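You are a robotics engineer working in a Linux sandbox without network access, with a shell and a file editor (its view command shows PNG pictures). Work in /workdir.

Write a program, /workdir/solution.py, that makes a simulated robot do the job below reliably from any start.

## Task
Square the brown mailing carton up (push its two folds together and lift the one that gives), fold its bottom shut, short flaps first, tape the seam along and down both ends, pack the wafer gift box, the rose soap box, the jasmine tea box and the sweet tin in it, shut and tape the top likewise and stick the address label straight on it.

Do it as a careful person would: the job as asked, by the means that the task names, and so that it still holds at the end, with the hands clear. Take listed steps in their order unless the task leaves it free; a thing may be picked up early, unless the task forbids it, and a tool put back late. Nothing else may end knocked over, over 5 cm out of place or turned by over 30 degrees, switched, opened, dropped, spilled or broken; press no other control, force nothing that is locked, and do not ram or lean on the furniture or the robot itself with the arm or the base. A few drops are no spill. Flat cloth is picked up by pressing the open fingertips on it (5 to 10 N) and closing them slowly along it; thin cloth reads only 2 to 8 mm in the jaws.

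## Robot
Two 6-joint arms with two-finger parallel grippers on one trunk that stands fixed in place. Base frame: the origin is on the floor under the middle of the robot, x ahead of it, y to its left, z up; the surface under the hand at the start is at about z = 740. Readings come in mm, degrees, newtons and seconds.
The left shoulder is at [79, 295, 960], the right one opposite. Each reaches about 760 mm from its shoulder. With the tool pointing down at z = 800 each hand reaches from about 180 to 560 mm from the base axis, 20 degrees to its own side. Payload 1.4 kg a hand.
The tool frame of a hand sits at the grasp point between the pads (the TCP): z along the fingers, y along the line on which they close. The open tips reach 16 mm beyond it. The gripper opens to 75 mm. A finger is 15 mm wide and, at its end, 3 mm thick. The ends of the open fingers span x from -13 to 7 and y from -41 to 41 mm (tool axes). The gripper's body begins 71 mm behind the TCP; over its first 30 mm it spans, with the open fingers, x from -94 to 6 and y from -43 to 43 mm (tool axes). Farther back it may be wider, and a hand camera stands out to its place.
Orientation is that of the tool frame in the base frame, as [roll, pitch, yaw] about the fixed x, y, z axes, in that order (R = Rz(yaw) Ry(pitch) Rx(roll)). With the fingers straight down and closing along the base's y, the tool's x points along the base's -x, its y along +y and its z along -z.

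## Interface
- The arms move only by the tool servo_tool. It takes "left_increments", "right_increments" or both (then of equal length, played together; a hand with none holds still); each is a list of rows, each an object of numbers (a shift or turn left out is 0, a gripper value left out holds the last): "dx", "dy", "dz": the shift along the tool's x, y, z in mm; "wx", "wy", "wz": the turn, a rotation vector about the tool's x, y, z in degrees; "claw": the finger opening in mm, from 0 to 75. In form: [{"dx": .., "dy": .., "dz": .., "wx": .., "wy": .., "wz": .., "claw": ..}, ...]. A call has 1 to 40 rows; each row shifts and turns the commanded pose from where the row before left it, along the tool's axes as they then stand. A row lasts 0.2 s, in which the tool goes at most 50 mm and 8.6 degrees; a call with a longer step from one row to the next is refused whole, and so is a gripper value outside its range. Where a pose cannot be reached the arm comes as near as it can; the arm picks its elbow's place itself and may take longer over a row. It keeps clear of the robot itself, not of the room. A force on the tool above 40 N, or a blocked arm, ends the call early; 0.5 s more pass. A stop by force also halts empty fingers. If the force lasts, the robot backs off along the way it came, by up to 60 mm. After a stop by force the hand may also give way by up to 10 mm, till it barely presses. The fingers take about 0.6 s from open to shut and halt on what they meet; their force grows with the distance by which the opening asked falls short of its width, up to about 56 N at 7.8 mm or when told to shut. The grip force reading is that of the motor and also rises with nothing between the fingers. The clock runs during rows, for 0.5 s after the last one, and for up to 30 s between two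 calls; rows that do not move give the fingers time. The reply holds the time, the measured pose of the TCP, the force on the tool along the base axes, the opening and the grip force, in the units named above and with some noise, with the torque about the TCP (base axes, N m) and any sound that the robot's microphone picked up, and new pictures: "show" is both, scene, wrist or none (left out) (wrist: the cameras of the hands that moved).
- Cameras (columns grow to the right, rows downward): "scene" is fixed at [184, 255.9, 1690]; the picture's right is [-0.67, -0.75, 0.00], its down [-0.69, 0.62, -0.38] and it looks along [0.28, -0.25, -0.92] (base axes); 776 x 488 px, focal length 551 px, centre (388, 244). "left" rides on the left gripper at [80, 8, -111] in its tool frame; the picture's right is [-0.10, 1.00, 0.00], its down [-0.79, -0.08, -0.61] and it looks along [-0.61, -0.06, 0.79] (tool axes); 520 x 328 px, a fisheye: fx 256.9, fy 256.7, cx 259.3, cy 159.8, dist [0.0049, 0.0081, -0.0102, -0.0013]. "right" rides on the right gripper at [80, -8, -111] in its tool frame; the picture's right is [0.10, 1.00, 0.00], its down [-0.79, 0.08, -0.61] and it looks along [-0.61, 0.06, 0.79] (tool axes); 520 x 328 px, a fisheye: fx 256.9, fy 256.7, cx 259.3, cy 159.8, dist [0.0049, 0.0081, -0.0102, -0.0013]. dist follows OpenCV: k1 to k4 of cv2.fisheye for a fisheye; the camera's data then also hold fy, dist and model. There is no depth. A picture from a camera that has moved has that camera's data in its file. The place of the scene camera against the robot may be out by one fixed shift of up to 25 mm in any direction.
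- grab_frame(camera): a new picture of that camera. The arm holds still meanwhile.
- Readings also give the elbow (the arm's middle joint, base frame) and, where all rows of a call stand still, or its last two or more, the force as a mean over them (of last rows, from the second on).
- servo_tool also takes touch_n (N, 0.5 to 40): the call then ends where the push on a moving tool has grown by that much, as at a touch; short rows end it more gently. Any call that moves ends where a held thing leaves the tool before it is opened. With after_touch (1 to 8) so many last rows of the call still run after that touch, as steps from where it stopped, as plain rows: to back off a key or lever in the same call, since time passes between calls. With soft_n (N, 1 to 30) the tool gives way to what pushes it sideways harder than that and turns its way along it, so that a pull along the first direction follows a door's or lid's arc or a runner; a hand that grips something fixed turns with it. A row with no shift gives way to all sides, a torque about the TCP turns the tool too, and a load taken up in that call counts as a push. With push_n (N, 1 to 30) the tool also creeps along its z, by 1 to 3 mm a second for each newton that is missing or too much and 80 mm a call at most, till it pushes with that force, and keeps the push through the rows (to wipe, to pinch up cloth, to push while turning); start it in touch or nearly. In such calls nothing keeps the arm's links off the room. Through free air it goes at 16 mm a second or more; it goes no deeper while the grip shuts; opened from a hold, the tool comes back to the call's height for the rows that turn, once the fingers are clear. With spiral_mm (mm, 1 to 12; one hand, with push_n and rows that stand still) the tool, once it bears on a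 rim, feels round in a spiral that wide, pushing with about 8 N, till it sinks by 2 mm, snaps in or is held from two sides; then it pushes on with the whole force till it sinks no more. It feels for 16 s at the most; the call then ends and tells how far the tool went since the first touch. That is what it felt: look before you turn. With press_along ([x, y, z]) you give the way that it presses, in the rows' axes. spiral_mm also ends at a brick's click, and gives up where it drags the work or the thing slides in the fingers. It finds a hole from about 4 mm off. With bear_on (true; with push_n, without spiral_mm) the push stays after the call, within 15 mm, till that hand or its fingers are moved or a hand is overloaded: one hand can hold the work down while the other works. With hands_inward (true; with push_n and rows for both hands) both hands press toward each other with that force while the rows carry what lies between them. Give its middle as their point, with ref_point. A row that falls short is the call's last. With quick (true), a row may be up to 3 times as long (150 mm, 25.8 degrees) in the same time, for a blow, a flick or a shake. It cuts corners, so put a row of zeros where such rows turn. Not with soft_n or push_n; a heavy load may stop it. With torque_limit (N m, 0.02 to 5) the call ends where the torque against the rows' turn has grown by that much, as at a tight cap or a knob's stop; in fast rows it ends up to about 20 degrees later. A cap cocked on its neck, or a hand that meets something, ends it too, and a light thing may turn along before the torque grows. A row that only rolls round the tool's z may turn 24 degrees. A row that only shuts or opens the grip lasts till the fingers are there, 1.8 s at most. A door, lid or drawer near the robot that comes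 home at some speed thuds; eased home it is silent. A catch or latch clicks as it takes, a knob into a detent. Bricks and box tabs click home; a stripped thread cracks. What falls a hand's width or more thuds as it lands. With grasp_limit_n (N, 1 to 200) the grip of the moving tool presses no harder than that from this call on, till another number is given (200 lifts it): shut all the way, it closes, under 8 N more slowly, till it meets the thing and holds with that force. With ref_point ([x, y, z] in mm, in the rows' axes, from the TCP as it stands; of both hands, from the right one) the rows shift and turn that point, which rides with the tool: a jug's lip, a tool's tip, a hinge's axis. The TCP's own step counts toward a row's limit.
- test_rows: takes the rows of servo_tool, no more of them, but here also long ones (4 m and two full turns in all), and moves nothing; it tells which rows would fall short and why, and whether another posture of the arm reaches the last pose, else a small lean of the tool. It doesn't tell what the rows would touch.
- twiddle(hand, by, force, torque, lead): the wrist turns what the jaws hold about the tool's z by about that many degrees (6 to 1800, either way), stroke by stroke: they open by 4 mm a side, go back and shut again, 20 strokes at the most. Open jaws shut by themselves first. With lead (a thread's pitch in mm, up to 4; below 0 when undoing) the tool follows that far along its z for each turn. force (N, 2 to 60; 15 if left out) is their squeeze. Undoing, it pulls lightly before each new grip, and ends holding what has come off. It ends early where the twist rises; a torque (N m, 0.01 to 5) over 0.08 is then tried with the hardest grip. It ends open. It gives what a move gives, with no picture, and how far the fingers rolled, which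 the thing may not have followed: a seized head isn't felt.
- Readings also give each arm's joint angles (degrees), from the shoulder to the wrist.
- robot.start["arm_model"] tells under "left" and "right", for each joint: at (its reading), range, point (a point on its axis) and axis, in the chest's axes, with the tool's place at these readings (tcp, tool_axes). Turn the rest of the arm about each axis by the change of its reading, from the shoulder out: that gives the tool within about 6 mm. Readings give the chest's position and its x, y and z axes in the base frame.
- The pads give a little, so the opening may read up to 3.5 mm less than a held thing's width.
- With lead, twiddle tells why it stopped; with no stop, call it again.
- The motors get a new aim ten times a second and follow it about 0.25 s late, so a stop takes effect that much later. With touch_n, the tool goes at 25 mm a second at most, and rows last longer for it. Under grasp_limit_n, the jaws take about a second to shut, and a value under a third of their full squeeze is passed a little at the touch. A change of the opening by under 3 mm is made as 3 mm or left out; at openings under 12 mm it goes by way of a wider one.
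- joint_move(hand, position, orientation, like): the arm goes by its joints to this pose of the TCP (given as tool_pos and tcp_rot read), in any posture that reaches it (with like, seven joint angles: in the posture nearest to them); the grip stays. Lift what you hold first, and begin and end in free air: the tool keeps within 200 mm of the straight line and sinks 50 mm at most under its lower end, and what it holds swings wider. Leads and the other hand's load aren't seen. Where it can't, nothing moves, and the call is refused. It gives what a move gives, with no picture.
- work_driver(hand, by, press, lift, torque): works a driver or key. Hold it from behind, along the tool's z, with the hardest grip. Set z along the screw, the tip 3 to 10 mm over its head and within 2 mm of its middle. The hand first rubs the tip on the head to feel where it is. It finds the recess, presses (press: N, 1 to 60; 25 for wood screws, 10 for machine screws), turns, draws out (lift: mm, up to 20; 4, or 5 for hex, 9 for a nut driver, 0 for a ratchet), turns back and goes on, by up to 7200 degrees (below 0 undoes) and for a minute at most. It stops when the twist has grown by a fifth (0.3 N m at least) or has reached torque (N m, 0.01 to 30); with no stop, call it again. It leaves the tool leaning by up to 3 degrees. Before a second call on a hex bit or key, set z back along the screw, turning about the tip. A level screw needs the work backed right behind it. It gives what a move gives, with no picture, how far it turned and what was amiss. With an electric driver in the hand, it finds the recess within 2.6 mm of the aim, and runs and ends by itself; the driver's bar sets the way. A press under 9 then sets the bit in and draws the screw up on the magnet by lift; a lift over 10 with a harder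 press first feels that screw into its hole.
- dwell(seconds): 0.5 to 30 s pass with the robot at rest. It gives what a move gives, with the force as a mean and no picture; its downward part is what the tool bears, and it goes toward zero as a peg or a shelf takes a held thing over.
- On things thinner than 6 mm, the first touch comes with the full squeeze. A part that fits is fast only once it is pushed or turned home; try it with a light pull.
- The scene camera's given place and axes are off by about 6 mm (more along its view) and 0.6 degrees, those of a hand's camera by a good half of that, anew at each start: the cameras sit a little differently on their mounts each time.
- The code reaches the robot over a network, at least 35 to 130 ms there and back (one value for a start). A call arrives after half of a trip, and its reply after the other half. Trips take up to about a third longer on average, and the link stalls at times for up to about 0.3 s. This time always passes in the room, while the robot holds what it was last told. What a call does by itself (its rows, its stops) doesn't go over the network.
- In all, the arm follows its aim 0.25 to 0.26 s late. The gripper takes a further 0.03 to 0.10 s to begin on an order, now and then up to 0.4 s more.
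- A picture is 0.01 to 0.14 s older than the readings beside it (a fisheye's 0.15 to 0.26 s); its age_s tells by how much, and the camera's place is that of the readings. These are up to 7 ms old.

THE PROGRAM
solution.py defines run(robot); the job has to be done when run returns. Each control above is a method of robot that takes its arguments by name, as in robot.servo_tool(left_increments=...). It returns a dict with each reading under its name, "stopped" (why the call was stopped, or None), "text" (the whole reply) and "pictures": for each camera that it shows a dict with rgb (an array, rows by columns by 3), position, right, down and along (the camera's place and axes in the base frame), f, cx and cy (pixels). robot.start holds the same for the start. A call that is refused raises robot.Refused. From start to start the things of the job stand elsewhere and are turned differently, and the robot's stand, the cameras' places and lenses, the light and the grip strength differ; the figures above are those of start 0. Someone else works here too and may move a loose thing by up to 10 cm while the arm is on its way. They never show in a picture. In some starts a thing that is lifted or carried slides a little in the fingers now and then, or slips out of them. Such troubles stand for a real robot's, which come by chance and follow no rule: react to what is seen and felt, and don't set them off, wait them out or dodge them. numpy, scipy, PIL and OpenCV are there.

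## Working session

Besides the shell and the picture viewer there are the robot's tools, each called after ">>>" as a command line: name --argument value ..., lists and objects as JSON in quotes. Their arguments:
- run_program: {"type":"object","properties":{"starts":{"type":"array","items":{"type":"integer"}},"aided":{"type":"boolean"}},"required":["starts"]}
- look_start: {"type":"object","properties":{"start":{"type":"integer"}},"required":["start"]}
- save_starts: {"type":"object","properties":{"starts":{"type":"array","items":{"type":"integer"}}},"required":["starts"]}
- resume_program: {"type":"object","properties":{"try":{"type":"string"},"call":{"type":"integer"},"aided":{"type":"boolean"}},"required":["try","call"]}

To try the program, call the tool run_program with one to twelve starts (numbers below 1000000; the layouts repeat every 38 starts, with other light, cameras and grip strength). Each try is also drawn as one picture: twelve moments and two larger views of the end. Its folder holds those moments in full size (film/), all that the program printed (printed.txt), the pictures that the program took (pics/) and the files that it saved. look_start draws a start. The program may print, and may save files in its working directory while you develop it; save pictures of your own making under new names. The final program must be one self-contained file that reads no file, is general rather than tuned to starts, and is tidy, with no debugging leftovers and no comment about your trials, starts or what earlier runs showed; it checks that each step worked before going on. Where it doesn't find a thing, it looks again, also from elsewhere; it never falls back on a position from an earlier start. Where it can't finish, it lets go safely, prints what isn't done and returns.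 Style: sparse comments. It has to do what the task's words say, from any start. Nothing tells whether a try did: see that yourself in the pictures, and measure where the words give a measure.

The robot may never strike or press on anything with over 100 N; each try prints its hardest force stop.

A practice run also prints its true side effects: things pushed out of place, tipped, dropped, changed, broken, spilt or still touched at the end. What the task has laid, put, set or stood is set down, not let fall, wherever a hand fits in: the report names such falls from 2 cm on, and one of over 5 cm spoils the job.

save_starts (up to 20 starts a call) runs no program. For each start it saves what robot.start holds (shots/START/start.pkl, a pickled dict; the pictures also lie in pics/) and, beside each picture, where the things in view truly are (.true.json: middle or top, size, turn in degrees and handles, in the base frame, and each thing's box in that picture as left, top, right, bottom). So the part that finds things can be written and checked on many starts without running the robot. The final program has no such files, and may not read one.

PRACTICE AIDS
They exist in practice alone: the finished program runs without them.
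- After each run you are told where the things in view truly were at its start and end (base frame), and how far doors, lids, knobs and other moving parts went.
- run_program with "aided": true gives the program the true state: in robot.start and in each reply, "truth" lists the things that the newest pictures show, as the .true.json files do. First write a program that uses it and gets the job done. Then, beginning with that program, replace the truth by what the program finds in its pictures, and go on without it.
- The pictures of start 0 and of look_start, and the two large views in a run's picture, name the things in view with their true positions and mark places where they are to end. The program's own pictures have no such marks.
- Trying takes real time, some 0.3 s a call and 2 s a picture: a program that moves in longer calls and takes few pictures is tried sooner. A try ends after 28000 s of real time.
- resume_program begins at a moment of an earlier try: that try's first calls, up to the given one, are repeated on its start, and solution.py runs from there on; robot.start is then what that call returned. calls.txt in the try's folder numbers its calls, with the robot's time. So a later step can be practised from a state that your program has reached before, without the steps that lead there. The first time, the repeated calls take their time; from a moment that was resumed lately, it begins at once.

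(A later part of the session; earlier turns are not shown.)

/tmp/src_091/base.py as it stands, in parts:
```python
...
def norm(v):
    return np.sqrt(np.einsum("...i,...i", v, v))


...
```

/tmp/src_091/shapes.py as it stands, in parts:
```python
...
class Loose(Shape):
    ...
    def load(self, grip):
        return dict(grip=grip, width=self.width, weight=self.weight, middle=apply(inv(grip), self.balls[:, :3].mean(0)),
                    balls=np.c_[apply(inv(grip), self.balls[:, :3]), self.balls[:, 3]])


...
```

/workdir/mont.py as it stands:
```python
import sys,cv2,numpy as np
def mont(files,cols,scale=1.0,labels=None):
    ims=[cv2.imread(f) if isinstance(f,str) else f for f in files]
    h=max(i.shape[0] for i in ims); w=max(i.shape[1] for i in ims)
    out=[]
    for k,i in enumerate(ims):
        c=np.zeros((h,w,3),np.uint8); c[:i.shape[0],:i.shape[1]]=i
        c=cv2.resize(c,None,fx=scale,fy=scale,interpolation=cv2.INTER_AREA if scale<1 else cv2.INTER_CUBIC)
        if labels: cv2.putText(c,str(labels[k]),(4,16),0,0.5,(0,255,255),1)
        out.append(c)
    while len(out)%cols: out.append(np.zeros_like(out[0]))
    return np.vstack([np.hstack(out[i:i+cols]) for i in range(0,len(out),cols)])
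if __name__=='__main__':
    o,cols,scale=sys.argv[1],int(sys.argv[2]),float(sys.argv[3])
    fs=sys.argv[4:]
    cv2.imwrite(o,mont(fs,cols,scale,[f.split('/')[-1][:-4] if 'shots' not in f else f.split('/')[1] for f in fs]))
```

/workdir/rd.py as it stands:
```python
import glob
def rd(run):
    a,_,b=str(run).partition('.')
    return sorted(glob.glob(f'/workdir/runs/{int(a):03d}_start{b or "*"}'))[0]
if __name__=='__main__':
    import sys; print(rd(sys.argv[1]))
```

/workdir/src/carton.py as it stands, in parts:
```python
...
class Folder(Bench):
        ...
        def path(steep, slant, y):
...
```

>>> run_program --starts '[3854,4810,2655,3915,5539,1231,5779,2650,347,7365]'

```text
start 3854: the program ran to its end; ended at 1340 s after 769 calls; force stops 0; side effects: none; picture: runs/091_start3854/film.png
truly, at the start (base frame, mm): brown mailing carton middle [399.0, -41.0, 742.0], turned -84.0 degrees; wafer gift box middle [482.0, 168.0, 757.0], turned -56.0 degrees; brown mailing carton inside top [355.0, -46.0, 818.0], turned -84.0 degrees; rose soap box middle [600.0, -61.0, 755.0], turned 13.0 degrees; jasmine tea box middle [589.0, 115.0, 759.0], turned 99.0 degrees; sweet tin middle [617.0, -152.0, 757.0], turned -59.0 degrees; address label middle [284.0, 263.0, 815.0], turned -92.0 degrees; label feeder middle [310.0, 262.0, 777.0], turned -92.0 degrees; brown mailing carton left bottom flap middle [311.0, -21.0, 748.0], turned to 0.0 degrees (shut 90.0, open 0.0); brown mailing carton back bottom flap middle [327.0, -200.0, 751.0], turned to 0.0 degrees (shut 90.0, open 0.0); brown mailing carton left wall middle [396.0, -11.0, 748.0], turned to 2.0 degrees (shut 90.0, open 0.0); brown mailing carton front bottom flap middle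 [311.0, -51.0, 742.0], turned to 0.0 degrees (shut 90.0, open 0.0); brown mailing carton back wall middle [416.0, -190.0, 751.0], turned to 178.0 degrees (shut 90.0, open 0.0); brown mailing carton left top flap middle [480.0, -2.0, 748.0], turned to 0.0 degrees (shut 90.0, open 0.0); brown mailing carton front top flap middle [487.0, -31.0, 742.0], turned to 0.0 degrees (shut 90.0, open 0.0); brown mailing carton back top flap middle [504.0, -180.0, 751.0], turned to 0.0 degrees (shut 90.0, open 0.0)
truly, at the end (base frame, mm): brown mailing carton middle [338.0, -85.0, 792.0], turned 117.0 degrees; address label middle [388.0, -57.0, 845.0], turned -151.0 degrees; label feeder middle [310.0, 262.0, 777.0], turned -92.0 degrees; red tape gun middle [472.0, -423.0, 769.0], turned 14.0 degrees; brown mailing carton left top flap middle [436.0, -111.0, 839.0], turned to 90.0 degrees (shut 90.0, open 0.0); brown mailing carton left wall middle [454.0, -145.0, 792.0], turned to 89.0 degrees (shut 90.0, open 0.0); brown mailing carton front top flap middle [372.0, -68.0, 843.0], turned to 90.3 degrees (shut 90.0, open 0.0); brown mailing carton right wall middle [358.0, 46.0, 792.0], turned to 89.0 degrees (shut 90.0, open 0.0); yellow t-shirt middle [554.0, 679.0, 762.0], its own corners (two of the hem, then the upper outer ends) [[505.0, 654.0, 743.0], [558.0, 685.0, 742.0], [589.0, 619.0, 741.0], [505.0, 792.0, 741.0]], the middle of its top edge [598.0, 716.0, 742.0], 22% lying open; brown mailing carton back top flap middle [440.0, -31.0, 843.0], turned to 90.2 degrees (shut 90.0, open 0.0); brown mailing carton right top flap middle [375.0, 12.0, 839.0], turned to 90.0 degrees (shut 90.0, open 0.0)
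truly, parts that move: brown mailing carton left bottom flap turns from 90 (shut) to 0 (open) degrees: 0 at the start, 0 to 144.2 on the way, 89.7 at the end; brown mailing carton back bottom flap turns from 90 (shut) to 0 (open) degrees: 0 at the start, -18.9 to 90.3 on the way, 90 at the end; brown mailing carton left wall turns from 90 (shut) to 0 (open) degrees: 2 at the start, 2 to 135 on the way, 89 at the end; brown mailing carton front bottom flap turns from 90 (shut) to 0 (open) degrees: 0 at the start, -0.4 to 90.3 on the way, 90 at the end; brown mailing carton back wall turns from 90 (shut) to 0 (open) degrees: 178 at the start, 45 to 178 on the way, 91 at the end; brown mailing carton left top flap turns from 90 (shut) to 0 (open) degrees: 0 at the start, -0.4 to 134.3 on the way, 90 at the end; brown mailing carton front top flap turns from 90 (shut) to 0 (open) degrees: 0 at the start, -0.1 to 90.3 on the way, 90.3 at the end; brown mailing carton back top flap turns from 90 (shut) to 0 (open) degrees: 0 at the start, -17.5 to 90.3 on the way, 90.2 at the end
While shutting and taping its bottom: the tape did not take.
While packing the wafer gift box: the wafer gift box slipped out of the fingers.
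While shutting and taping its top: the roller did not get over the edge.

start 4810: the program ran to its end; ended at 1127 s after 620 calls; force stops 0; side effects: none; picture: runs/091_start4810/film.png
truly, at the start (base frame, mm): brown mailing carton middle [380.0, 47.0, 742.0], turned -83.0 degrees; wafer gift box middle [538.0, 355.0, 757.0], turned 114.0 degrees; brown mailing carton inside top [335.0, 41.0, 818.0], turned -83.0 degrees; rose soap box middle [593.0, 25.0, 755.0], turned -87.0 degrees; jasmine tea box middle [552.0, 198.0, 759.0], turned -15.0 degrees; sweet tin middle [600.0, -132.0, 757.0], turned 80.0 degrees; address label middle [278.0, 291.0, 815.0], turned -83.0 degrees; red tape gun middle [446.0, -359.0, 769.0], turned 17.0 degrees; label feeder middle [304.0, 294.0, 777.0], turned -83.0 degrees; brown mailing carton right bottom flap middle [318.0, -142.0, 744.0], turned to -0.0 degrees (shut 90.0, open 0.0); brown mailing carton right wall middle [402.0, -132.0, 744.0], turned to 2.0 degrees (shut 90.0, open 0.0); brown mailing carton back bottom flap middle [311.0, -113.0, 751.0], turned to 0.0 degrees (shut 90.0, open 0.0); brown mailing carton back wall middle [399.0, -102.0, 751.0], turned to 178.0 degrees (shut 90.0, open 0.0); brown mailing carton right top flap middle [487.0, -121.0, 744.0], turned to -0.0 degrees (shut 90.0, open 0.0); yellow t-shirt middle [474.0, 739.0, 762.0], its own corners (two of the hem, then the upper outer ends) [[428.0, 710.0, 743.0], [478.0, 746.0, 742.0], [515.0, 682.0, 741.0], [416.0, 848.0, 741.0]], the middle of its top edge [515.0, 780.0, 742.0], 22% lying open; brown mailing carton back top flap middle [487.0, -90.0, 751.0], turned to 0.0 degrees (shut 90.0, open 0.0)
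truly, at the end (base frame, mm): brown mailing carton middle [342.0, -84.0, 792.0], turned 116.0 degrees; address label middle [389.0, -55.0, 845.0], turned -152.0 degrees; label feeder middle [304.0, 294.0, 777.0], turned -83.0 degrees; red tape gun middle [446.0, -352.0, 769.0], turned 13.0 degrees; brown mailing carton left top flap middle [441.0, -111.0, 839.0], turned to 90.0 degrees (shut 90.0, open 0.0); brown mailing carton left wall middle [458.0, -144.0, 792.0], turned to 88.8 degrees (shut 90.0, open 0.0); brown mailing carton front top flap middle [377.0, -67.0, 843.0], turned to 90.3 degrees (shut 90.0, open 0.0); yellow t-shirt middle [474.0, 739.0, 762.0], its own corners (two of the hem, then the upper outer ends) [[428.0, 710.0, 743.0], [478.0, 746.0, 742.0], [515.0, 682.0, 741.0], [416.0, 848.0, 741.0]], the middle of its top edge [515.0, 780.0, 742.0], 22% lying open; brown mailing carton right wall middle [363.0, 47.0, 792.0], turned to 88.8 degrees (shut 90.0, open 0.0); brown mailing carton back top flap middle [445.0, -30.0, 843.0], turned to 90.2 degrees (shut 90.0, open 0.0); brown mailing carton right top flap middle [381.0, 13.0, 839.0], turned to 90.0 degrees (shut 90.0, open 0.0)
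truly, parts that move: brown mailing carton right bottom flap turns from 90 (shut) to 0 (open) degrees: -0 at the start, -0.3 to 146.8 on the way, 89.7 at the end; brown mailing carton right wall turns from 90 (shut) to 0 (open) degrees: 2 at the start, 2 to 135 on the way, 88.8 at the end; brown mailing carton back bottom flap turns from 90 (shut) to 0 (open) degrees: 0 at the start, -17.5 to 90.3 on the way, 90 at the end; brown mailing carton back wall turns from 90 (shut) to 0 (open) degrees: 178 at the start, 45 to 178 on the way, 91.2 at the end; brown mailing carton right top flap turns from 90 (shut) to 0 (open) degrees: -0 at the start, -0.7 to 137.3 on the way, 90 at the end; brown mailing carton back top flap turns from 90 (shut) to 0 (open) degrees: 0 at the start, -18.5 to 90.3 on the way, 90.2 at the end; brown mailing carton left bottom flap turns from 90 (shut) to 0 (open) degrees: 0 at the start, -0.7 to 144.1 on the way, 89.7 at the end; brown mailing carton left wall turns from 90 (shut) to 0 (open) degrees: 2 at the start, 2 to 135 on the way, 88.8 at the end

start 2655: the program ran to its end; ended at 1197 s after 683 calls; force stops 0; side effects: none; picture: runs/091_start2655/film.png
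truly, at the start (base frame, mm): brown mailing carton middle [503.0, -38.0, 742.0], turned -100.0 degrees; wafer gift box middle [750.0, 189.0, 757.0], turned 110.0 degrees; brown mailing carton inside top [459.0, -30.0, 818.0], turned -100.0 degrees; rose soap box middle [678.0, -165.0, 755.0], turned 23.0 degrees; jasmine tea box middle [728.0, -65.0, 759.0], turned -146.0 degrees; sweet tin middle [681.0, -258.0, 757.0], turned 57.0 degrees; address label middle [476.0, 225.0, 815.0], turned -100.0 degrees; red tape gun middle [449.0, -446.0, 769.0], turned 0.0 degrees; label feeder middle [502.0, 221.0, 777.0], turned -100.0 degrees; brown mailing carton right bottom flap middle [389.0, -201.0, 744.0], turned to -0.0 degrees (shut 90.0, open 0.0); brown mailing carton right wall middle [473.0, -216.0, 744.0], turned to 2.0 degrees (shut 90.0, open 0.0); brown mailing carton back bottom flap middle [391.0, -171.0, 751.0], turned to 0.0 degrees (shut 90.0, open 0.0); brown mailing carton back wall middle [478.0, -186.0, 751.0], turned to 178.0 degrees (shut 90.0, open 0.0)
truly, at the end (base frame, mm): brown mailing carton middle [363.0, -101.0, 792.0], turned 116.0 degrees; address label middle [413.0, -74.0, 845.0], turned -153.0 degrees; red tape gun middle [448.0, -429.0, 769.0], turned -4.0 degrees; label feeder middle [502.0, 221.0, 777.0], turned -100.0 degrees; brown mailing carton left top flap middle [461.0, -128.0, 839.0], turned to 90.0 degrees (shut 90.0, open 0.0); brown mailing carton left wall middle [478.0, -162.0, 792.0], turned to 89.0 degrees (shut 90.0, open 0.0); brown mailing carton front top flap middle [397.0, -84.0, 843.0], turned to 90.3 degrees (shut 90.0, open 0.0); brown mailing carton back top flap middle [466.0, -48.0, 843.0],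 turned to 90.2 degrees (shut 90.0, open 0.0); brown mailing carton right wall middle [385.0, 30.0, 792.0], turned to 89.0 degrees (shut 90.0, open 0.0)
truly, parts that move: brown mailing carton right bottom flap turns from 90 (shut) to 0 (open) degrees: -0 at the start, -0.5 to 145.7 on the way, 89.7 at the end; brown mailing carton right wall turns from 90 (shut) to 0 (open) degrees: 2 at the start, 2 to 135 on the way, 89 at the end; brown mailing carton back bottom flap turns from 90 (shut) to 0 (open) degrees: 0 at the start, -18.9 to 90.3 on the way, 90 at the end; brown mailing carton back wall turns from 90 (shut) to 0 (open) degrees: 178 at the start, 45 to 178 on the way, 91 at the end; brown mailing carton front bottom flap turns from 90 (shut) to 0 (open) degrees: 0 at the start, 0 to 90.3 on the way, 90 at the end; brown mailing carton left bottom flap turns from 90 (shut) to 0 (open) degrees: 0 at the start, -0.3 to 144.1 on the way, 89.7 at the end; brown mailing carton left wall turns from 90 (shut) to 0 (open) degrees: 2 at the start, 2 to 135 on the way, 89 at the end; brown mailing carton back top flap turns from 90 (shut) to 0 (open) degrees: 0 at the start, -18.8 to 90.3 on the way, 90.2 at the end

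start 3915: the program ran to its end; ended at 1115 s after 617 calls; force stops 0; side effects: none; picture: runs/091_start3915/film.png
truly, at the start (base frame, mm): wafer gift box middle [701.0, 30.0, 757.0], turned 104.0 degrees; brown mailing carton inside top [339.0, -12.0, 818.0], turned -111.0 degrees; rose soap box middle [572.0, -183.0, 755.0], turned 32.0 degrees; jasmine tea box middle [589.0, -70.0, 759.0], turned -159.0 degrees; sweet tin middle [511.0, -354.0, 757.0], turned 105.0 degrees; address label middle [353.0, 199.0, 815.0], turned -104.0 degrees; label feeder middle [378.0, 193.0, 777.0], turned -104.0 degrees; brown mailing carton back wall middle [327.0, -168.0, 751.0], turned to 178.0 degrees (shut 90.0, open 0.0); brown mailing carton back top flap middle [409.0, -200.0, 751.0], turned to 0.0 degrees (shut 90.0, open 0.0); brown mailing carton left bottom flap middle [313.0, 30.0, 748.0], turned to 0.0 degrees (shut 90.0, open 0.0); brown mailing carton back bottom flap middle [244.0, -136.0, 751.0], turned to 0.0 degrees (shut 90.0, open 0.0); brown mailing carton front bottom flap middle [298.0, 4.0, 742.0], turned to 0.0 degrees (shut 90.0, open 0.0); brown mailing carton left wall middle [392.0, 0.0, 748.0], turned to 2.0 degrees (shut 90.0, open 0.0); brown mailing carton front top flap middle [464.0, -61.0, 742.0], turned to 0.0 degrees (shut 90.0, open 0.0); brown mailing carton left top flap middle [471.0, -31.0, 748.0], turned to 0.0 degrees (shut 90.0, open 0.0); red tape gun middle [367.0, -545.0, 769.0], turned -6.0 degrees
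truly, at the end (base frame, mm): brown mailing carton middle [343.0, -89.0, 792.0], turned 118.0 degrees; address label middle [390.0, -63.0, 845.0], turned -151.0 degrees; red tape gun middle [373.0, -558.0, 769.0], turned -9.0 degrees; label feeder middle [378.0, 193.0, 777.0], turned -104.0 degrees; brown mailing carton left top flap middle [442.0, -113.0, 839.0], turned to 90.0 degrees (shut 90.0, open 0.0); brown mailing carton left wall middle [460.0, -146.0, 792.0], turned to 88.9 degrees (shut 90.0, open 0.0); brown mailing carton front top flap middle [377.0, -71.0, 843.0], turned to 90.3 degrees (shut 90.0, open 0.0); brown mailing carton right wall middle [361.0, 43.0, 792.0], turned to 88.9 degrees (shut 90.0, open 0.0); brown mailing carton back top flap middle [444.0, -33.0, 843.0], turned to 90.2 degrees (shut 90.0, open 0.0); brown mailing carton right top flap middle [379.0, 9.0, 839.0], turned to 90.0 degrees (shut 90.0, open 0.0)
truly, parts that move: brown mailing carton back wall turns from 90 (shut) to 0 (open) degrees: 178 at the start, 45 to 178 on the way, 91.1 at the end; brown mailing carton back top flap turns from 90 (shut) to 0 (open) degrees: 0 at the start, -18.2 to 90.3 on the way, 90.2 at the end; brown mailing carton left bottom flap turns from 90 (shut) to 0 (open) degrees: 0 at the start, 0 to 144.6 on the way, 89.7 at the end; brown mailing carton back bottom flap turns from 90 (shut) to 0 (open) degrees: 0 at the start, -16.1 to 90.3 on the way, 90 at the end; brown mailing carton front bottom flap turns from 90 (shut) to 0 (open) degrees: 0 at the start, 0 to 90.3 on the way, 90 at the end; brown mailing carton left wall turns from 90 (shut) to 0 (open) degrees: 2 at the start, 2 to 135 on the way, 88.9 at the end; brown mailing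 carton front top flap turns from 90 (shut) to 0 (open) degrees: 0 at the start, 0 to 90.3 on the way, 90.3 at the end; brown mailing carton left top flap turns from 90 (shut) to 0 (open) degrees: 0 at the start, -0.4 to 134.3 on the way, 90 at the end

start 5539: the program ran to its end; ended at 1171 s after 656 calls; force stops 0; side effects: none; picture: runs/091_start5539/film.png
truly, at the start (base frame, mm): brown mailing carton middle [459.0, -44.0, 742.0], turned -95.0 degrees; wafer gift box middle [689.0, 221.0, 757.0], turned -36.0 degrees; brown mailing carton inside top [415.0, -40.0, 818.0], turned -95.0 degrees; rose soap box middle [647.0, -58.0, 755.0], turned -37.0 degrees; jasmine tea box middle [654.0, 109.0, 759.0], turned -11.0 degrees; sweet tin middle [629.0, -300.0, 757.0], turned 24.0 degrees; address label middle [413.0, 216.0, 815.0], turned -95.0 degrees; brown mailing carton back bottom flap middle [356.0, -185.0, 751.0], turned to 0.0 degrees (shut 90.0, open 0.0); brown mailing carton front bottom flap middle [371.0, -36.0, 742.0], turned to 0.0 degrees (shut 90.0, open 0.0); brown mailing carton left bottom flap middle [377.0, -6.0, 748.0], turned to 0.0 degrees (shut 90.0, open 0.0); brown mailing carton back wall middle [445.0, -194.0, 751.0], turned to 178.0 degrees (shut 90.0, open 0.0); brown mailing carton left wall middle [462.0, -14.0, 748.0], turned to 2.0 degrees (shut 90.0, open 0.0); brown mailing carton back top flap middle [533.0, -202.0, 751.0], turned to 0.0 degrees (shut 90.0, open 0.0); brown mailing carton front top flap middle [547.0, -53.0, 742.0], turned to 0.0 degrees (shut 90.0, open 0.0); brown mailing carton left top flap middle [546.0, -22.0, 748.0], turned to 0.0 degrees (shut 90.0, open 0.0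); label feeder middle [439.0, 214.0, 777.0], turned -95.0 degrees
truly, at the end (base frame, mm): brown mailing carton middle [341.0, -86.0, 792.0], turned 117.0 degrees; address label middle [377.0, -66.0, 845.0], turned -156.0 degrees; red tape gun middle [443.0, -454.0, 769.0], turned 6.0 degrees; label feeder middle [439.0, 214.0, 777.0], turned -95.0 degrees; brown mailing carton left top flap middle [440.0, -110.0, 839.0], turned to 90.0 degrees (shut 90.0, open 0.0); brown mailing carton left wall middle [458.0, -144.0, 792.0], turned to 89.0 degrees (shut 90.0, open 0.0); brown mailing carton front top flap middle [375.0, -68.0, 843.0], turned to 90.3 degrees (shut 90.0, open 0.0); brown mailing carton right wall middle [359.0, 46.0, 792.0], turned to 89.0 degrees (shut 90.0, open 0.0); brown mailing carton back top flap middle [442.0, -30.0, 843.0], turned to 90.2 degrees (shut 90.0, open 0.0); brown mailing carton right top flap middle [377.0, 12.0, 839.0], turned to 90.0 degrees (shut 90.0, open 0.0)
truly, parts that move: brown mailing carton back bottom flap turns from 90 (shut) to 0 (open) degrees: 0 at the start, -19 to 90.3 on the way, 90 at the end; brown mailing carton front bottom flap turns from 90 (shut) to 0 (open) degrees: 0 at the start, -0.3 to 90.3 on the way, 90 at the end; brown mailing carton left bottom flap turns from 90 (shut) to 0 (open) degrees: 0 at the start, 0 to 145 on the way, 89.7 at the end; brown mailing carton back wall turns from 90 (shut) to 0 (open) degrees: 178 at the start, 45 to 178 on the way, 91 at the end; brown mailing carton left wall turns from 90 (shut) to 0 (open) degrees: 2 at the start, 2 to 135 on the way, 89 at the end; brown mailing carton back top flap turns from 90 (shut) to 0 (open) degrees: 0 at the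 start, -18.7 to 90.3 on the way, 90.2 at the end; brown mailing carton front top flap turns from 90 (shut) to 0 (open) degrees: 0 at the start, 0 to 90.3 on the way, 90.3 at the end; brown mailing carton left top flap turns from 90 (shut) to 0 (open) degrees: 0 at the start, -0.5 to 134.4 on the way, 90 at the end

start 1231: the program ran to its end; ended at 1273 s after 764 calls; force stops 0; side effects: none; picture: runs/091_start1231/film.png
truly, at the start (base frame, mm): wafer gift box middle [673.0, 319.0, 757.0], turned -169.0 degrees; brown mailing carton inside top [458.0, 135.0, 818.0], turned -88.0 degrees; rose soap box middle [696.0, 52.0, 755.0], turned 82.0 degrees; jasmine tea box middle [728.0, 166.0, 759.0], turned -26.0 degrees; sweet tin middle [636.0, -153.0, 757.0], turned 18.0 degrees; address label middle [394.0, 349.0, 815.0], turned -59.0 degrees; label feeder middle [416.0, 363.0, 777.0], turned -59.0 degrees; brown mailing carton left bottom flap middle [417.0, 164.0, 748.0], turned to 0.0 degrees (shut 90.0, open 0.0); brown mailing carton front bottom flap middle [414.0, 134.0, 742.0], turned to 0.0 degrees (shut 90.0, open 0.0); brown mailing carton left wall middle [502.0, 167.0, 748.0], turned to 2.0 degrees (shut 90.0, open 0.0); brown mailing carton back bottom flap middle [419.0, -16.0, 751.0], turned to 0.0 degrees (shut 90.0, open 0.0); brown mailing carton left top flap middle [587.0, 170.0, 748.0], turned to 0.0 degrees (shut 90.0, open 0.0); brown mailing carton front top flap middle [592.0, 140.0, 742.0], turned to 0.0 degrees (shut 90.0, open 0.0); brown mailing carton right bottom flap middle [424.0, -46.0, 744.0], turned to -0.0 degrees (shut 90.0, open 0.0); brown mailing carton back wall middle [508.0, -13.0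, 751.0], turned to 178.0 degrees (shut 90.0, open 0.0); brown mailing carton right wall middle [509.0, -43.0, 744.0], turned to 2.0 degrees (shut 90.0, open 0.0)
truly, at the end (base frame, mm): brown mailing carton middle [371.0, -63.0, 792.0], turned 117.0 degrees; address label middle [418.0, -39.0, 845.0], turned -151.0 degrees; label feeder middle [416.0, 363.0, 777.0], turned -59.0 degrees; brown mailing carton left top flap middle [470.0, -89.0, 839.0], turned to 90.0 degrees (shut 90.0, open 0.0); brown mailing carton left wall middle [488.0, -122.0, 792.0], turned to 89.0 degrees (shut 90.0, open 0.0); brown mailing carton front top flap middle [405.0, -45.0, 843.0], turned to 90.3 degrees (shut 90.0, open 0.0); brown mailing carton right wall middle [392.0, 69.0, 792.0], turned to 89.0 degrees (shut 90.0, open 0.0); red tape gun middle [618.0, -281.0, 769.0], turned 3.0 degrees; brown mailing carton right top flap middle [409.0, 35.0, 839.0], turned to 90.0 degrees (shut 90.0, open 0.0)
truly, parts that move: brown mailing carton left bottom flap turns from 90 (shut) to 0 (open) degrees: 0 at the start, 0 to 144.9 on the way, 89.7 at the end; brown mailing carton front bottom flap turns from 90 (shut) to 0 (open) degrees: 0 at the start, 0 to 90.3 on the way, 90 at the end; brown mailing carton left wall turns from 90 (shut) to 0 (open) degrees: 2 at the start, 2 to 135 on the way, 89 at the end; brown mailing carton back bottom flap turns from 90 (shut) to 0 (open) degrees: 0 at the start, -18.9 to 90.3 on the way, 90 at the end; brown mailing carton left top flap turns from 90 (shut) to 0 (open) degrees: 0 at the start, -0.1 to 134.3 on the way, 90 at the end; brown mailing carton front top flap turns from 90 (shut) to 0 (open) degrees: 0 at the start, 0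 to 90.3 on the way, 90.3 at the end; brown mailing carton right bottom flap turns from 90 (shut) to 0 (open) degrees: -0 at the start, -0 to 146.8 on the way, 89.8 at the end; brown mailing carton back wall turns from 90 (shut) to 0 (open) degrees: 178 at the start, 45 to 178 on the way, 91 at the end

start 5779: the program ran to its end; ended at 1774 s after 1118 calls; force stops 12, the hardest at 50 N; side effects: none; picture: runs/091_start5779/film.png
truly, at the start (base frame, mm): brown mailing carton middle [300.0, -162.0, 742.0], turned -137.0 degrees; wafer gift box middle [483.0, 93.0, 757.0], turned -33.0 degrees; brown mailing carton inside top [270.0, -129.0, 818.0], turned -137.0 degrees; rose soap box middle [651.0, -125.0, 755.0], turned -125.0 degrees; jasmine tea box middle [475.0, -54.0, 759.0], turned 59.0 degrees; sweet tin middle [542.0, -131.0, 757.0], turned 173.0 degrees; address label middle [289.0, 137.0, 815.0], turned -119.0 degrees; label feeder middle [312.0, 125.0, 777.0], turned -119.0 degrees; brown mailing carton left bottom flap middle [265.0, -79.0, 748.0], turned to 0.0 degrees (shut 90.0, open 0.0); brown mailing carton front bottom flap middle [240.0, -96.0, 742.0], turned to 0.0 degrees (shut 90.0, open 0.0); brown mailing carton front top flap middle [360.0, -227.0, 742.0], turned to 0.0 degrees (shut 90.0, open 0.0); brown mailing carton left top flap middle [380.0, -204.0, 748.0], turned to 0.0 degrees (shut 90.0, open 0.0); brown mailing carton back top flap middle [250.0, -329.0, 751.0], turned to 0.0 degrees (shut 90.0, open 0.0); brown mailing carton left wall middle [322.0, -141.0, 748.0], turned to 2.0 degrees (shut 90.0, open 0.0); brown mailing carton back wall middle [190.0, -263.0, 751.0], turned to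 178.0 degrees (shut 90.0, open 0.0); brown mailing carton back bottom flap middle [129.0, -198.0, 751.0], turned to 0.0 degrees (shut 90.0, open 0.0)
truly, at the end (base frame, mm): brown mailing carton middle [455.0, -79.0, 792.0], turned -65.0 degrees; address label middle [289.0, 137.0, 815.0], turned -119.0 degrees; red tape gun middle [198.0, -255.0, 769.0], turned 112.0 degrees; carton leaflet middle [569.0, -411.0, 873.0], turned -116.0 degrees; brown mailing carton right top flap middle [415.0, -175.0, 839.0], turned to 90.0 degrees (shut 90.0, open 0.0); brown mailing carton right wall middle [431.0, -209.0, 792.0], turned to 88.9 degrees (shut 90.0, open 0.0); brown mailing carton back top flap middle [351.0, -130.0, 843.0], turned to 90.3 degrees (shut 90.0, open 0.0); brown mailing carton back wall middle [317.0, -147.0, 792.0], turned to 91.1 degrees (shut 90.0, open 0.0); label feeder middle [312.0, 125.0, 777.0], turned -119.0 degrees; brown mailing carton front top flap middle [420.0, -95.0, 843.0], turned to 90.3 degrees (shut 90.0, open 0.0); brown mailing carton left top flap middle [357.0, -50.0, 839.0], turned to 90.0 degrees (shut 90.0, open 0.0); brown mailing carton left wall middle [340.0, -16.0, 792.0], turned to 88.9 degrees (shut 90.0, open 0.0)
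truly, parts that move: brown mailing carton left bottom flap turns from 90 (shut) to 0 (open) degrees: 0 at the start, -0.3 to 144.1 on the way, 89.9 at the end; brown mailing carton front bottom flap turns from 90 (shut) to 0 (open) degrees: 0 at the start, -0.6 to 90.3 on the way, 90.2 at the end; brown mailing carton front top flap turns from 90 (shut) to 0 (open) degrees: 0 at the start, -0.1 to 90.3 on the way, 90.3 at the end; brown mailing carton left top flap turns from 90 (shut) to 0 (open) degrees: 0 at the start, -0.2 to 134.2 on the way, 90 at the end; brown mailing carton back top flap turns from 90 (shut) to 0 (open) degrees: 0 at the start, -19.1 to 90.3 on the way, 90.3 at the end; brown mailing carton left wall turns from 90 (shut) to 0 (open) degrees: 2 at the start, 2 to 135 on the way, 88.9 at the end; brown mailing carton back wall turns from 90 (shut) to 0 (open) degrees: 178 at the start, 45 to 178 on the way, 91.1 at the end; brown mailing carton back bottom flap turns from 90 (shut) to 0 (open) degrees: 0 at the start, -17.6 to 90.3 on the way, 90 at the end
While shutting and taping its bottom: the gun slipped out of the fingers.
While shutting and taping its bottom: the gun slipped out of the fingers.
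While shutting and taping its top: the tape did not take.
While shutting and taping its top: the tape did not take.
While shutting and taping its top: the tape did not take.
While shutting and taping its top: the carton is not where it was.
While shutting and taping its top: the carton is not where it was.
While shutting and taping its top: stopped in row 7 (right hand): the force on the tool passed its limit at 50 N (the readings are from after the stop); the commanded pose is now the measured one.
While shutting and taping its top: stopped in row 3 (right hand): the force on the tool passed its limit at 46 N (the readings are from after the stop); the commanded pose is now the measured one.
While shutting and taping its top: stopped in row 4 (right hand): the force on the tool passed its limit at 46 N (the readings are from after the stop); the commanded pose is now the measured one.
While shutting and taping its top: stopped in row 4 (right hand): the force on the tool passed its limit at 46 N (the readings are from after the stop); the commanded pose is now the measured one.
While shutting and taping its top: stopped in row 2 (right hand): the force on the tool passed its limit at 41 N (the readings are from after the stop); the commanded pose is now the measured one.
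While shutting and taping its top: stopped in row 4 (right hand): the force on the tool passed its limit at 40 N (the readings are from after the stop); the commanded pose is now the measured one.
Not done: shutting and taping its top, sticking the label on, putting the tape gun back, taking the hands away.

start 2650: the program ran to its end; ended at 1260 s after 745 calls; force stops 0; side effects: none; picture: runs/091_start2650/film.png
truly, at the start (base frame, mm): brown mailing carton middle [421.0, -26.0, 742.0], turned -68.0 degrees; wafer gift box middle [622.0, 267.0, 757.0], turned -132.0 degrees; brown mailing carton inside top [380.0, -43.0, 818.0], turned -68.0 degrees; rose soap box middle [683.0, 138.0, 755.0], turned 150.0 degrees; jasmine tea box middle [668.0, -55.0, 759.0], turned -39.0 degrees; sweet tin middle [642.0, -299.0, 757.0], turned -174.0 degrees; address label middle [414.0, 222.0, 815.0], turned -119.0 degrees; brown mailing carton front bottom flap middle [339.0, -60.0, 742.0], turned to 0.0 degrees (shut 90.0, open 0.0); brown mailing carton left bottom flap middle [331.0, -31.0, 748.0], turned to 0.0 degrees (shut 90.0, open 0.0); brown mailing carton back bottom flap middle [396.0, -199.0, 751.0], turned to 0.0 degrees (shut 90.0, open 0.0); brown mailing carton left wall middle [410.0, 1.0, 748.0], turned to 2.0 degrees (shut 90.0, open 0.0); brown mailing carton back wall middle [478.0, -165.0, 751.0], turned to 178.0 degrees (shut 90.0, open 0.0); brown mailing carton left top flap middle [488.0, 34.0, 748.0], turned to 0.0 degrees (shut 90.0, open 0.0); brown mailing carton front top flap middle [503.0, 8.0, 742.0], turned to 0.0 degrees (shut 90.0, open 0.0); brown mailing carton back top flap middle [560.0, -131.0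, 751.0], turned to 0.0 degrees (shut 90.0, open 0.0); label feeder middle [436.0, 210.0, 777.0], turned -119.0 degrees
truly, at the end (base frame, mm): brown mailing carton middle [343.0, -82.0, 792.0], turned 117.0 degrees; address label middle [393.0, -54.0, 845.0], turned -150.0 degrees; red tape gun middle [418.0, -486.0, 769.0], turned -1.0 degrees; label feeder middle [436.0, 210.0, 777.0], turned -119.0 degrees; brown mailing carton left top flap middle [442.0, -107.0, 839.0], turned to 90.0 degrees (shut 90.0, open 0.0); brown mailing carton left wall middle [460.0, -141.0, 792.0], turned to 88.9 degrees (shut 90.0, open 0.0); brown mailing carton front top flap middle [377.0, -65.0, 843.0], turned to 90.3 degrees (shut 90.0, open 0.0); brown mailing carton right wall middle [362.0, 49.0, 792.0], turned to 88.9 degrees (shut 90.0, open 0.0); brown mailing carton back top flap middle [445.0, -27.0, 843.0], turned to 90.2 degrees (shut 90.0, open 0.0); brown mailing carton right top flap middle [380.0, 15.0, 839.0], turned to 90.0 degrees (shut 90.0, open 0.0)
truly, parts that move: brown mailing carton front bottom flap turns from 90 (shut) to 0 (open) degrees: 0 at the start, 0 to 90.3 on the way, 90 at the end; brown mailing carton left bottom flap turns from 90 (shut) to 0 (open) degrees: 0 at the start, 0 to 143.6 on the way, 89.7 at the end; brown mailing carton back bottom flap turns from 90 (shut) to 0 (open) degrees: 0 at the start, -18.9 to 90.3 on the way, 90 at the end; brown mailing carton left wall turns from 90 (shut) to 0 (open) degrees: 2 at the start, 2 to 135 on the way, 88.9 at the end; brown mailing carton back wall turns from 90 (shut) to 0 (open) degrees: 178 at the start, 45 to 178 on the way, 91.1 at the end; brown mailing carton left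 top flap turns from 90 (shut) to 0 (open) degrees: 0 at the start, -0.7 to 134.3 on the way, 90 at the end; brown mailing carton front top flap turns from 90 (shut) to 0 (open) degrees: 0 at the start, 0 to 90.3 on the way, 90.3 at the end; brown mailing carton back top flap turns from 90 (shut) to 0 (open) degrees: 0 at the start, -18.4 to 90.3 on the way, 90.2 at the end
While packing the rose soap box: the rose soap box slipped out of the fingers.

start 347: the program ran to its end; ended at 1121 s after 642 calls; force stops 0; side effects: none; picture: runs/091_start347/film.png
truly, at the start (base frame, mm): brown mailing carton middle [435.0, 128.0, 742.0], turned -81.0 degrees; wafer gift box middle [289.0, 255.0, 757.0], turned -161.0 degrees; brown mailing carton inside top [391.0, 121.0, 818.0], turned -81.0 degrees; rose soap box middle [657.0, -80.0, 755.0], turned 24.0 degrees; jasmine tea box middle [636.0, 124.0, 759.0], turned -113.0 degrees; sweet tin middle [696.0, 38.0, 757.0], turned -152.0 degrees; address label middle [325.0, 369.0, 815.0], turned -81.0 degrees; label feeder middle [351.0, 373.0, 777.0], turned -81.0 degrees; brown mailing carton left bottom flap middle [346.0, 145.0, 748.0], turned to 0.0 degrees (shut 90.0, open 0.0); brown mailing carton left wall middle [430.0, 158.0, 748.0], turned to 2.0 degrees (shut 90.0, open 0.0); brown mailing carton front bottom flap middle [347.0, 114.0, 742.0], turned to 0.0 degrees (shut 90.0, open 0.0); brown mailing carton left top flap middle [514.0, 172.0, 748.0], turned to 0.0 degrees (shut 90.0, open 0.0); red tape gun middle [514.0, -275.0, 769.0], turned 19.0 degrees; brown mailing carton front top flap middle [523.0, 143.0, 742.0], turned to 0.0 degrees (shut 90.0, open 0.0);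 brown mailing carton right bottom flap middle [380.0, -63.0, 744.0], turned to -0.0 degrees (shut 90.0, open 0.0); brown mailing carton back bottom flap middle [371.0, -34.0, 751.0], turned to 0.0 degrees (shut 90.0, open 0.0)
truly, at the end (base frame, mm): brown mailing carton middle [341.0, -81.0, 792.0], turned 117.0 degrees; address label middle [391.0, -54.0, 845.0], turned -152.0 degrees; label feeder middle [351.0, 373.0, 777.0], turned -81.0 degrees; red tape gun middle [507.0, -282.0, 769.0], turned 17.0 degrees; brown mailing carton left top flap middle [439.0, -107.0, 839.0], turned to 90.0 degrees (shut 90.0, open 0.0); brown mailing carton left wall middle [457.0, -141.0, 792.0], turned to 88.9 degrees (shut 90.0, open 0.0); brown mailing carton front top flap middle [375.0, -64.0, 843.0], turned to 90.3 degrees (shut 90.0, open 0.0); brown mailing carton right wall middle [361.0, 50.0, 792.0], turned to 88.9 degrees (shut 90.0, open 0.0); brown mailing carton right top flap middle [379.0, 16.0, 839.0], turned to 90.0 degrees (shut 90.0, open 0.0); brown mailing carton back top flap middle [443.0, -27.0, 843.0], turned to 90.2 degrees (shut 90.0, open 0.0)
truly, parts that move: brown mailing carton left bottom flap turns from 90 (shut) to 0 (open) degrees: 0 at the start, -0.4 to 144.6 on the way, 89.7 at the end; brown mailing carton left wall turns from 90 (shut) to 0 (open) degrees: 2 at the start, 2 to 135 on the way, 88.9 at the end; brown mailing carton front bottom flap turns from 90 (shut) to 0 (open) degrees: 0 at the start, 0 to 90.3 on the way, 90 at the end; brown mailing carton left top flap turns from 90 (shut) to 0 (open) degrees: 0 at the start, -1.1 to 134.4 on the way, 90 at the end; brown mailing carton front top flap turns from 90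 (shut) to 0 (open) degrees: 0 at the start, -0.4 to 90.3 on the way, 90.3 at the end; brown mailing carton right bottom flap turns from 90 (shut) to 0 (open) degrees: -0 at the start, -0 to 146.2 on the way, 89.8 at the end; brown mailing carton back bottom flap turns from 90 (shut) to 0 (open) degrees: 0 at the start, -18.7 to 90.3 on the way, 90 at the end; brown mailing carton back wall turns from 90 (shut) to 0 (open) degrees: 178 at the start, 45 to 178 on the way, 91.1 at the end

start 7365: the program ran to its end; ended at 1188 s after 692 calls; force stops 0; side effects: none; picture: runs/091_start7365/film.png
truly, at the start (base frame, mm): brown mailing carton middle [399.0, 69.0, 742.0], turned -106.0 degrees; wafer gift box middle [450.0, 381.0, 757.0], turned 105.0 degrees; brown mailing carton inside top [356.0, 81.0, 818.0], turned -106.0 degrees; rose soap box middle [589.0, 109.0, 755.0], turned 166.0 degrees; jasmine tea box middle [638.0, 372.0, 759.0], turned -160.0 degrees; sweet tin middle [616.0, -54.0, 757.0], turned 108.0 degrees; address label middle [304.0, 348.0, 815.0], turned -87.0 degrees; label feeder middle [330.0, 349.0, 777.0], turned -87.0 degrees; brown mailing carton back bottom flap middle [272.0, -50.0, 751.0], turned to 0.0 degrees (shut 90.0, open 0.0); brown mailing carton back wall middle [357.0, -75.0, 751.0], turned to 178.0 degrees (shut 90.0, open 0.0); brown mailing carton front bottom flap middle [313.0, 94.0, 742.0], turned to 0.0 degrees (shut 90.0, open 0.0); brown mailing carton left bottom flap middle [326.0, 122.0, 748.0], turned to 0.0 degrees (shut 90.0, open 0.0); brown mailing carton back top flap middle [442.0, -100.0, 751.0], turned to 0.0 degrees (shut 90.0, open 0.0); brown mailing carton left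 wall middle [407.0, 98.0, 748.0], turned to 2.0 degrees (shut 90.0, open 0.0); brown mailing carton front top flap middle [484.0, 44.0, 742.0], turned to 0.0 degrees (shut 90.0, open 0.0); brown mailing carton left top flap middle [489.0, 74.0, 748.0], turned to 0.0 degrees (shut 90.0, open 0.0)
truly, at the end (base frame, mm): brown mailing carton middle [343.0, -90.0, 792.0], turned 118.0 degrees; address label middle [386.0, -65.0, 845.0], turned -154.0 degrees; label feeder middle [330.0, 349.0, 777.0], turned -87.0 degrees; red tape gun middle [513.0, -320.0, 769.0], turned 14.0 degrees; brown mailing carton left top flap middle [442.0, -114.0, 839.0], turned to 90.0 degrees (shut 90.0, open 0.0); brown mailing carton left wall middle [460.0, -147.0, 792.0], turned to 88.9 degrees (shut 90.0, open 0.0); brown mailing carton front top flap middle [377.0, -72.0, 843.0], turned to 90.3 degrees (shut 90.0, open 0.0); brown mailing carton right wall middle [361.0, 42.0, 792.0], turned to 88.9 degrees (shut 90.0, open 0.0); brown mailing carton back top flap middle [444.0, -34.0, 843.0], turned to 90.2 degrees (shut 90.0, open 0.0); brown mailing carton right top flap middle [379.0, 8.0, 839.0], turned to 90.0 degrees (shut 90.0, open 0.0)
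truly, parts that move: brown mailing carton back bottom flap turns from 90 (shut) to 0 (open) degrees: 0 at the start, -19.1 to 90.3 on the way, 90 at the end; brown mailing carton back wall turns from 90 (shut) to 0 (open) degrees: 178 at the start, 45 to 178 on the way, 91.1 at the end; brown mailing carton front bottom flap turns from 90 (shut) to 0 (open) degrees: 0 at the start, 0 to 90.3 on the way, 90 at the end; brown mailing carton left bottom flap turns from 90 (shut) to 0 (open) degrees: 0 at the start, -0.7 to 144.5 on the way, 89.8 at the end; brown mailing carton back top flap turns from 90 (shut) to 0 (open) degrees: 0 at the start, -18.8 to 90.3 on the way, 90.2 at the end; brown mailing carton left wall turns from 90 (shut) to 0 (open) degrees: 2 at the start, 2 to 135 on the way, 88.9 at the end; brown mailing carton front top flap turns from 90 (shut) to 0 (open) degrees: 0 at the start, 0 to 90.3 on the way, 90.3 at the end; brown mailing carton left top flap turns from 90 (shut) to 0 (open) degrees: 0 at the start, -0.4 to 134.3 on the way, 90 at the end
While shutting and taping its bottom: the carton is not where it was.
```

```bash
cd /workdir
cmp solution.py /tmp/solution_091.py && echo same; cat cq.py; ls runs/091_start3854 runs/091_start3854/film; tail -3 runs/091_start3854/calls.txt; ls runs/091_start3854/pics | tail -4
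```

```text
same
# cq.py RUN cols scale cam t0 t1 [x0,y0,x1,y1]: pictures of a clean run by robot time
import sys,glob,os,cv2
from mont import mont
from rd import rd
d=rd(sys.argv[1]); C=[l.split() for l in open(d+'/calls.txt')]
F=sorted(glob.glob(d+'/pics/*.png'),key=lambda f:int(os.path.basename(f).split('_')[0]))[11:]
G=[c for c in C if c[3]=='grab_frame']; assert len(F)==len(G),(len(F),len(G))
S=[(f,c) for f,c in zip(F,G) if os.path.basename(f).split('_')[1][0] in sys.argv[4] and float(sys.argv[5])<=float(c[1])<=float(sys.argv[6])]
b=[int(x) for x in sys.argv[7].split(',')] if len(sys.argv)>7 else (0,0,999,999)
m=mont([cv2.imread(f)[b[1]:b[3],b[0]:b[2]].copy() for f,c in S],int(sys.argv[2]),float(sys.argv[3]),['#%s %ss'%(c[0],c[1]) for f,c in S]); print(m.shape,len(S)); cv2.imwrite('v/a.png',m)
runs/091_start3854:
calls.txt
film
film.png
pics
printed.txt
solution.py

runs/091_start3854/film:
00_0s.png
01_384s.png
02_584s.png
03_740s.png
04_825s.png
05_970s.png
06_1042s.png
07_1096s.png
08_1167s.png
09_1244s.png
10_1320s.png
11_1340s.png
767 1337.9 s grab_frame
768 1338.0 s grab_frame
769 1340.3 s servo_tool
797_left.json
797_left.png
798_right.json
798_right.png
```

View /workdir/runs/091_start5779/film.png

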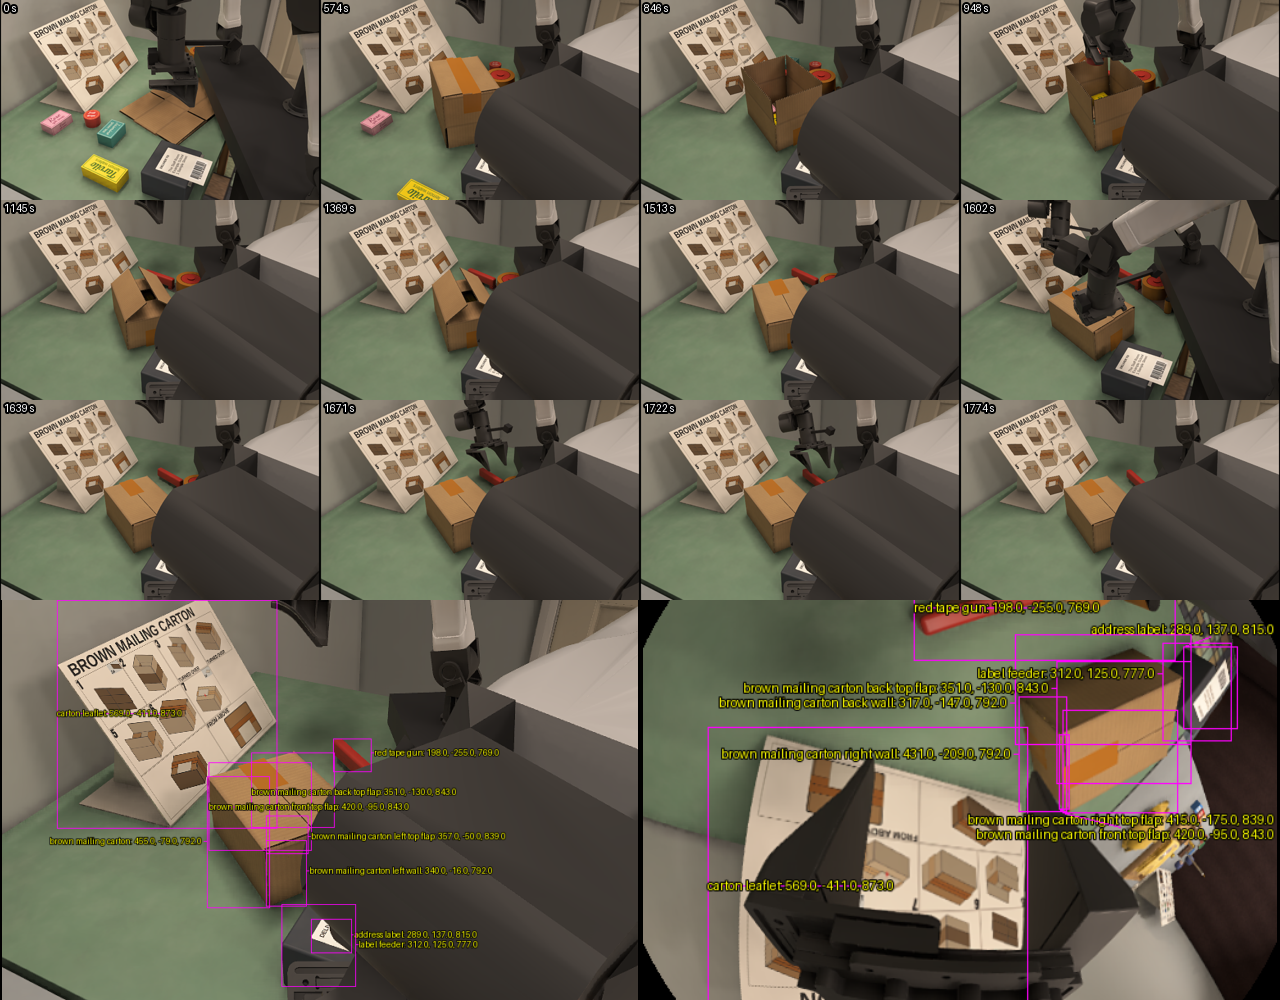

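```bash
cd /workdir && cat > ends.py <<'E'
# ends.py RUN: last scene picture of each start, cropped round the carton
import sys,glob,os,json,cv2,numpy as np
from mont import mont
I=[];N=[]
for d in sorted(glob.glob('runs/%s_start*'%sys.argv[1])):
    for cam in ('scene','left','right'):
        F=sorted([f for f in glob.glob(d+'/pics/*_%s.png'%cam)],key=lambda f:int(os.path.basename(f).split('_')[0]))
        if cam!='scene':
            F=[f for f in F[-12:] if np.linalg.norm(np.array(json.load(open(f[:-3]+'json'))['position'])-json.load(open(F[4][:-3]+'json'))['position'])<25]
        f=F[-1]; c=json.load(open(f[:-3]+'json')); im=cv2.imread(f)
        p=np.array([c['right'],c['down'],c['along']])@(np.array([415,-55,820])-c['position'])
        if cam=='scene': q=p[:2]/p[2]*c['f']+(c['cx'],c['cy']); r=int(175/p[2]*c['f'])
        else: q=p[:2]/np.hypot(*p[:2])*np.arctan2(np.hypot(*p[:2]),p[2])*c['f']+(c['cx'],c['cy']); r=75
        I.append(cv2.resize(cv2.getRectSubPix(im,(2*r,2*r),tuple(q)),(230,230),interpolation=cv2.INTER_CUBIC)); N.append(d.split('start')[1]+cam[0])
cv2.imwrite('v/a.png',mont(I,6,1,N))
E
python3 - 091 < ends.py
```

```text
(no output)
```

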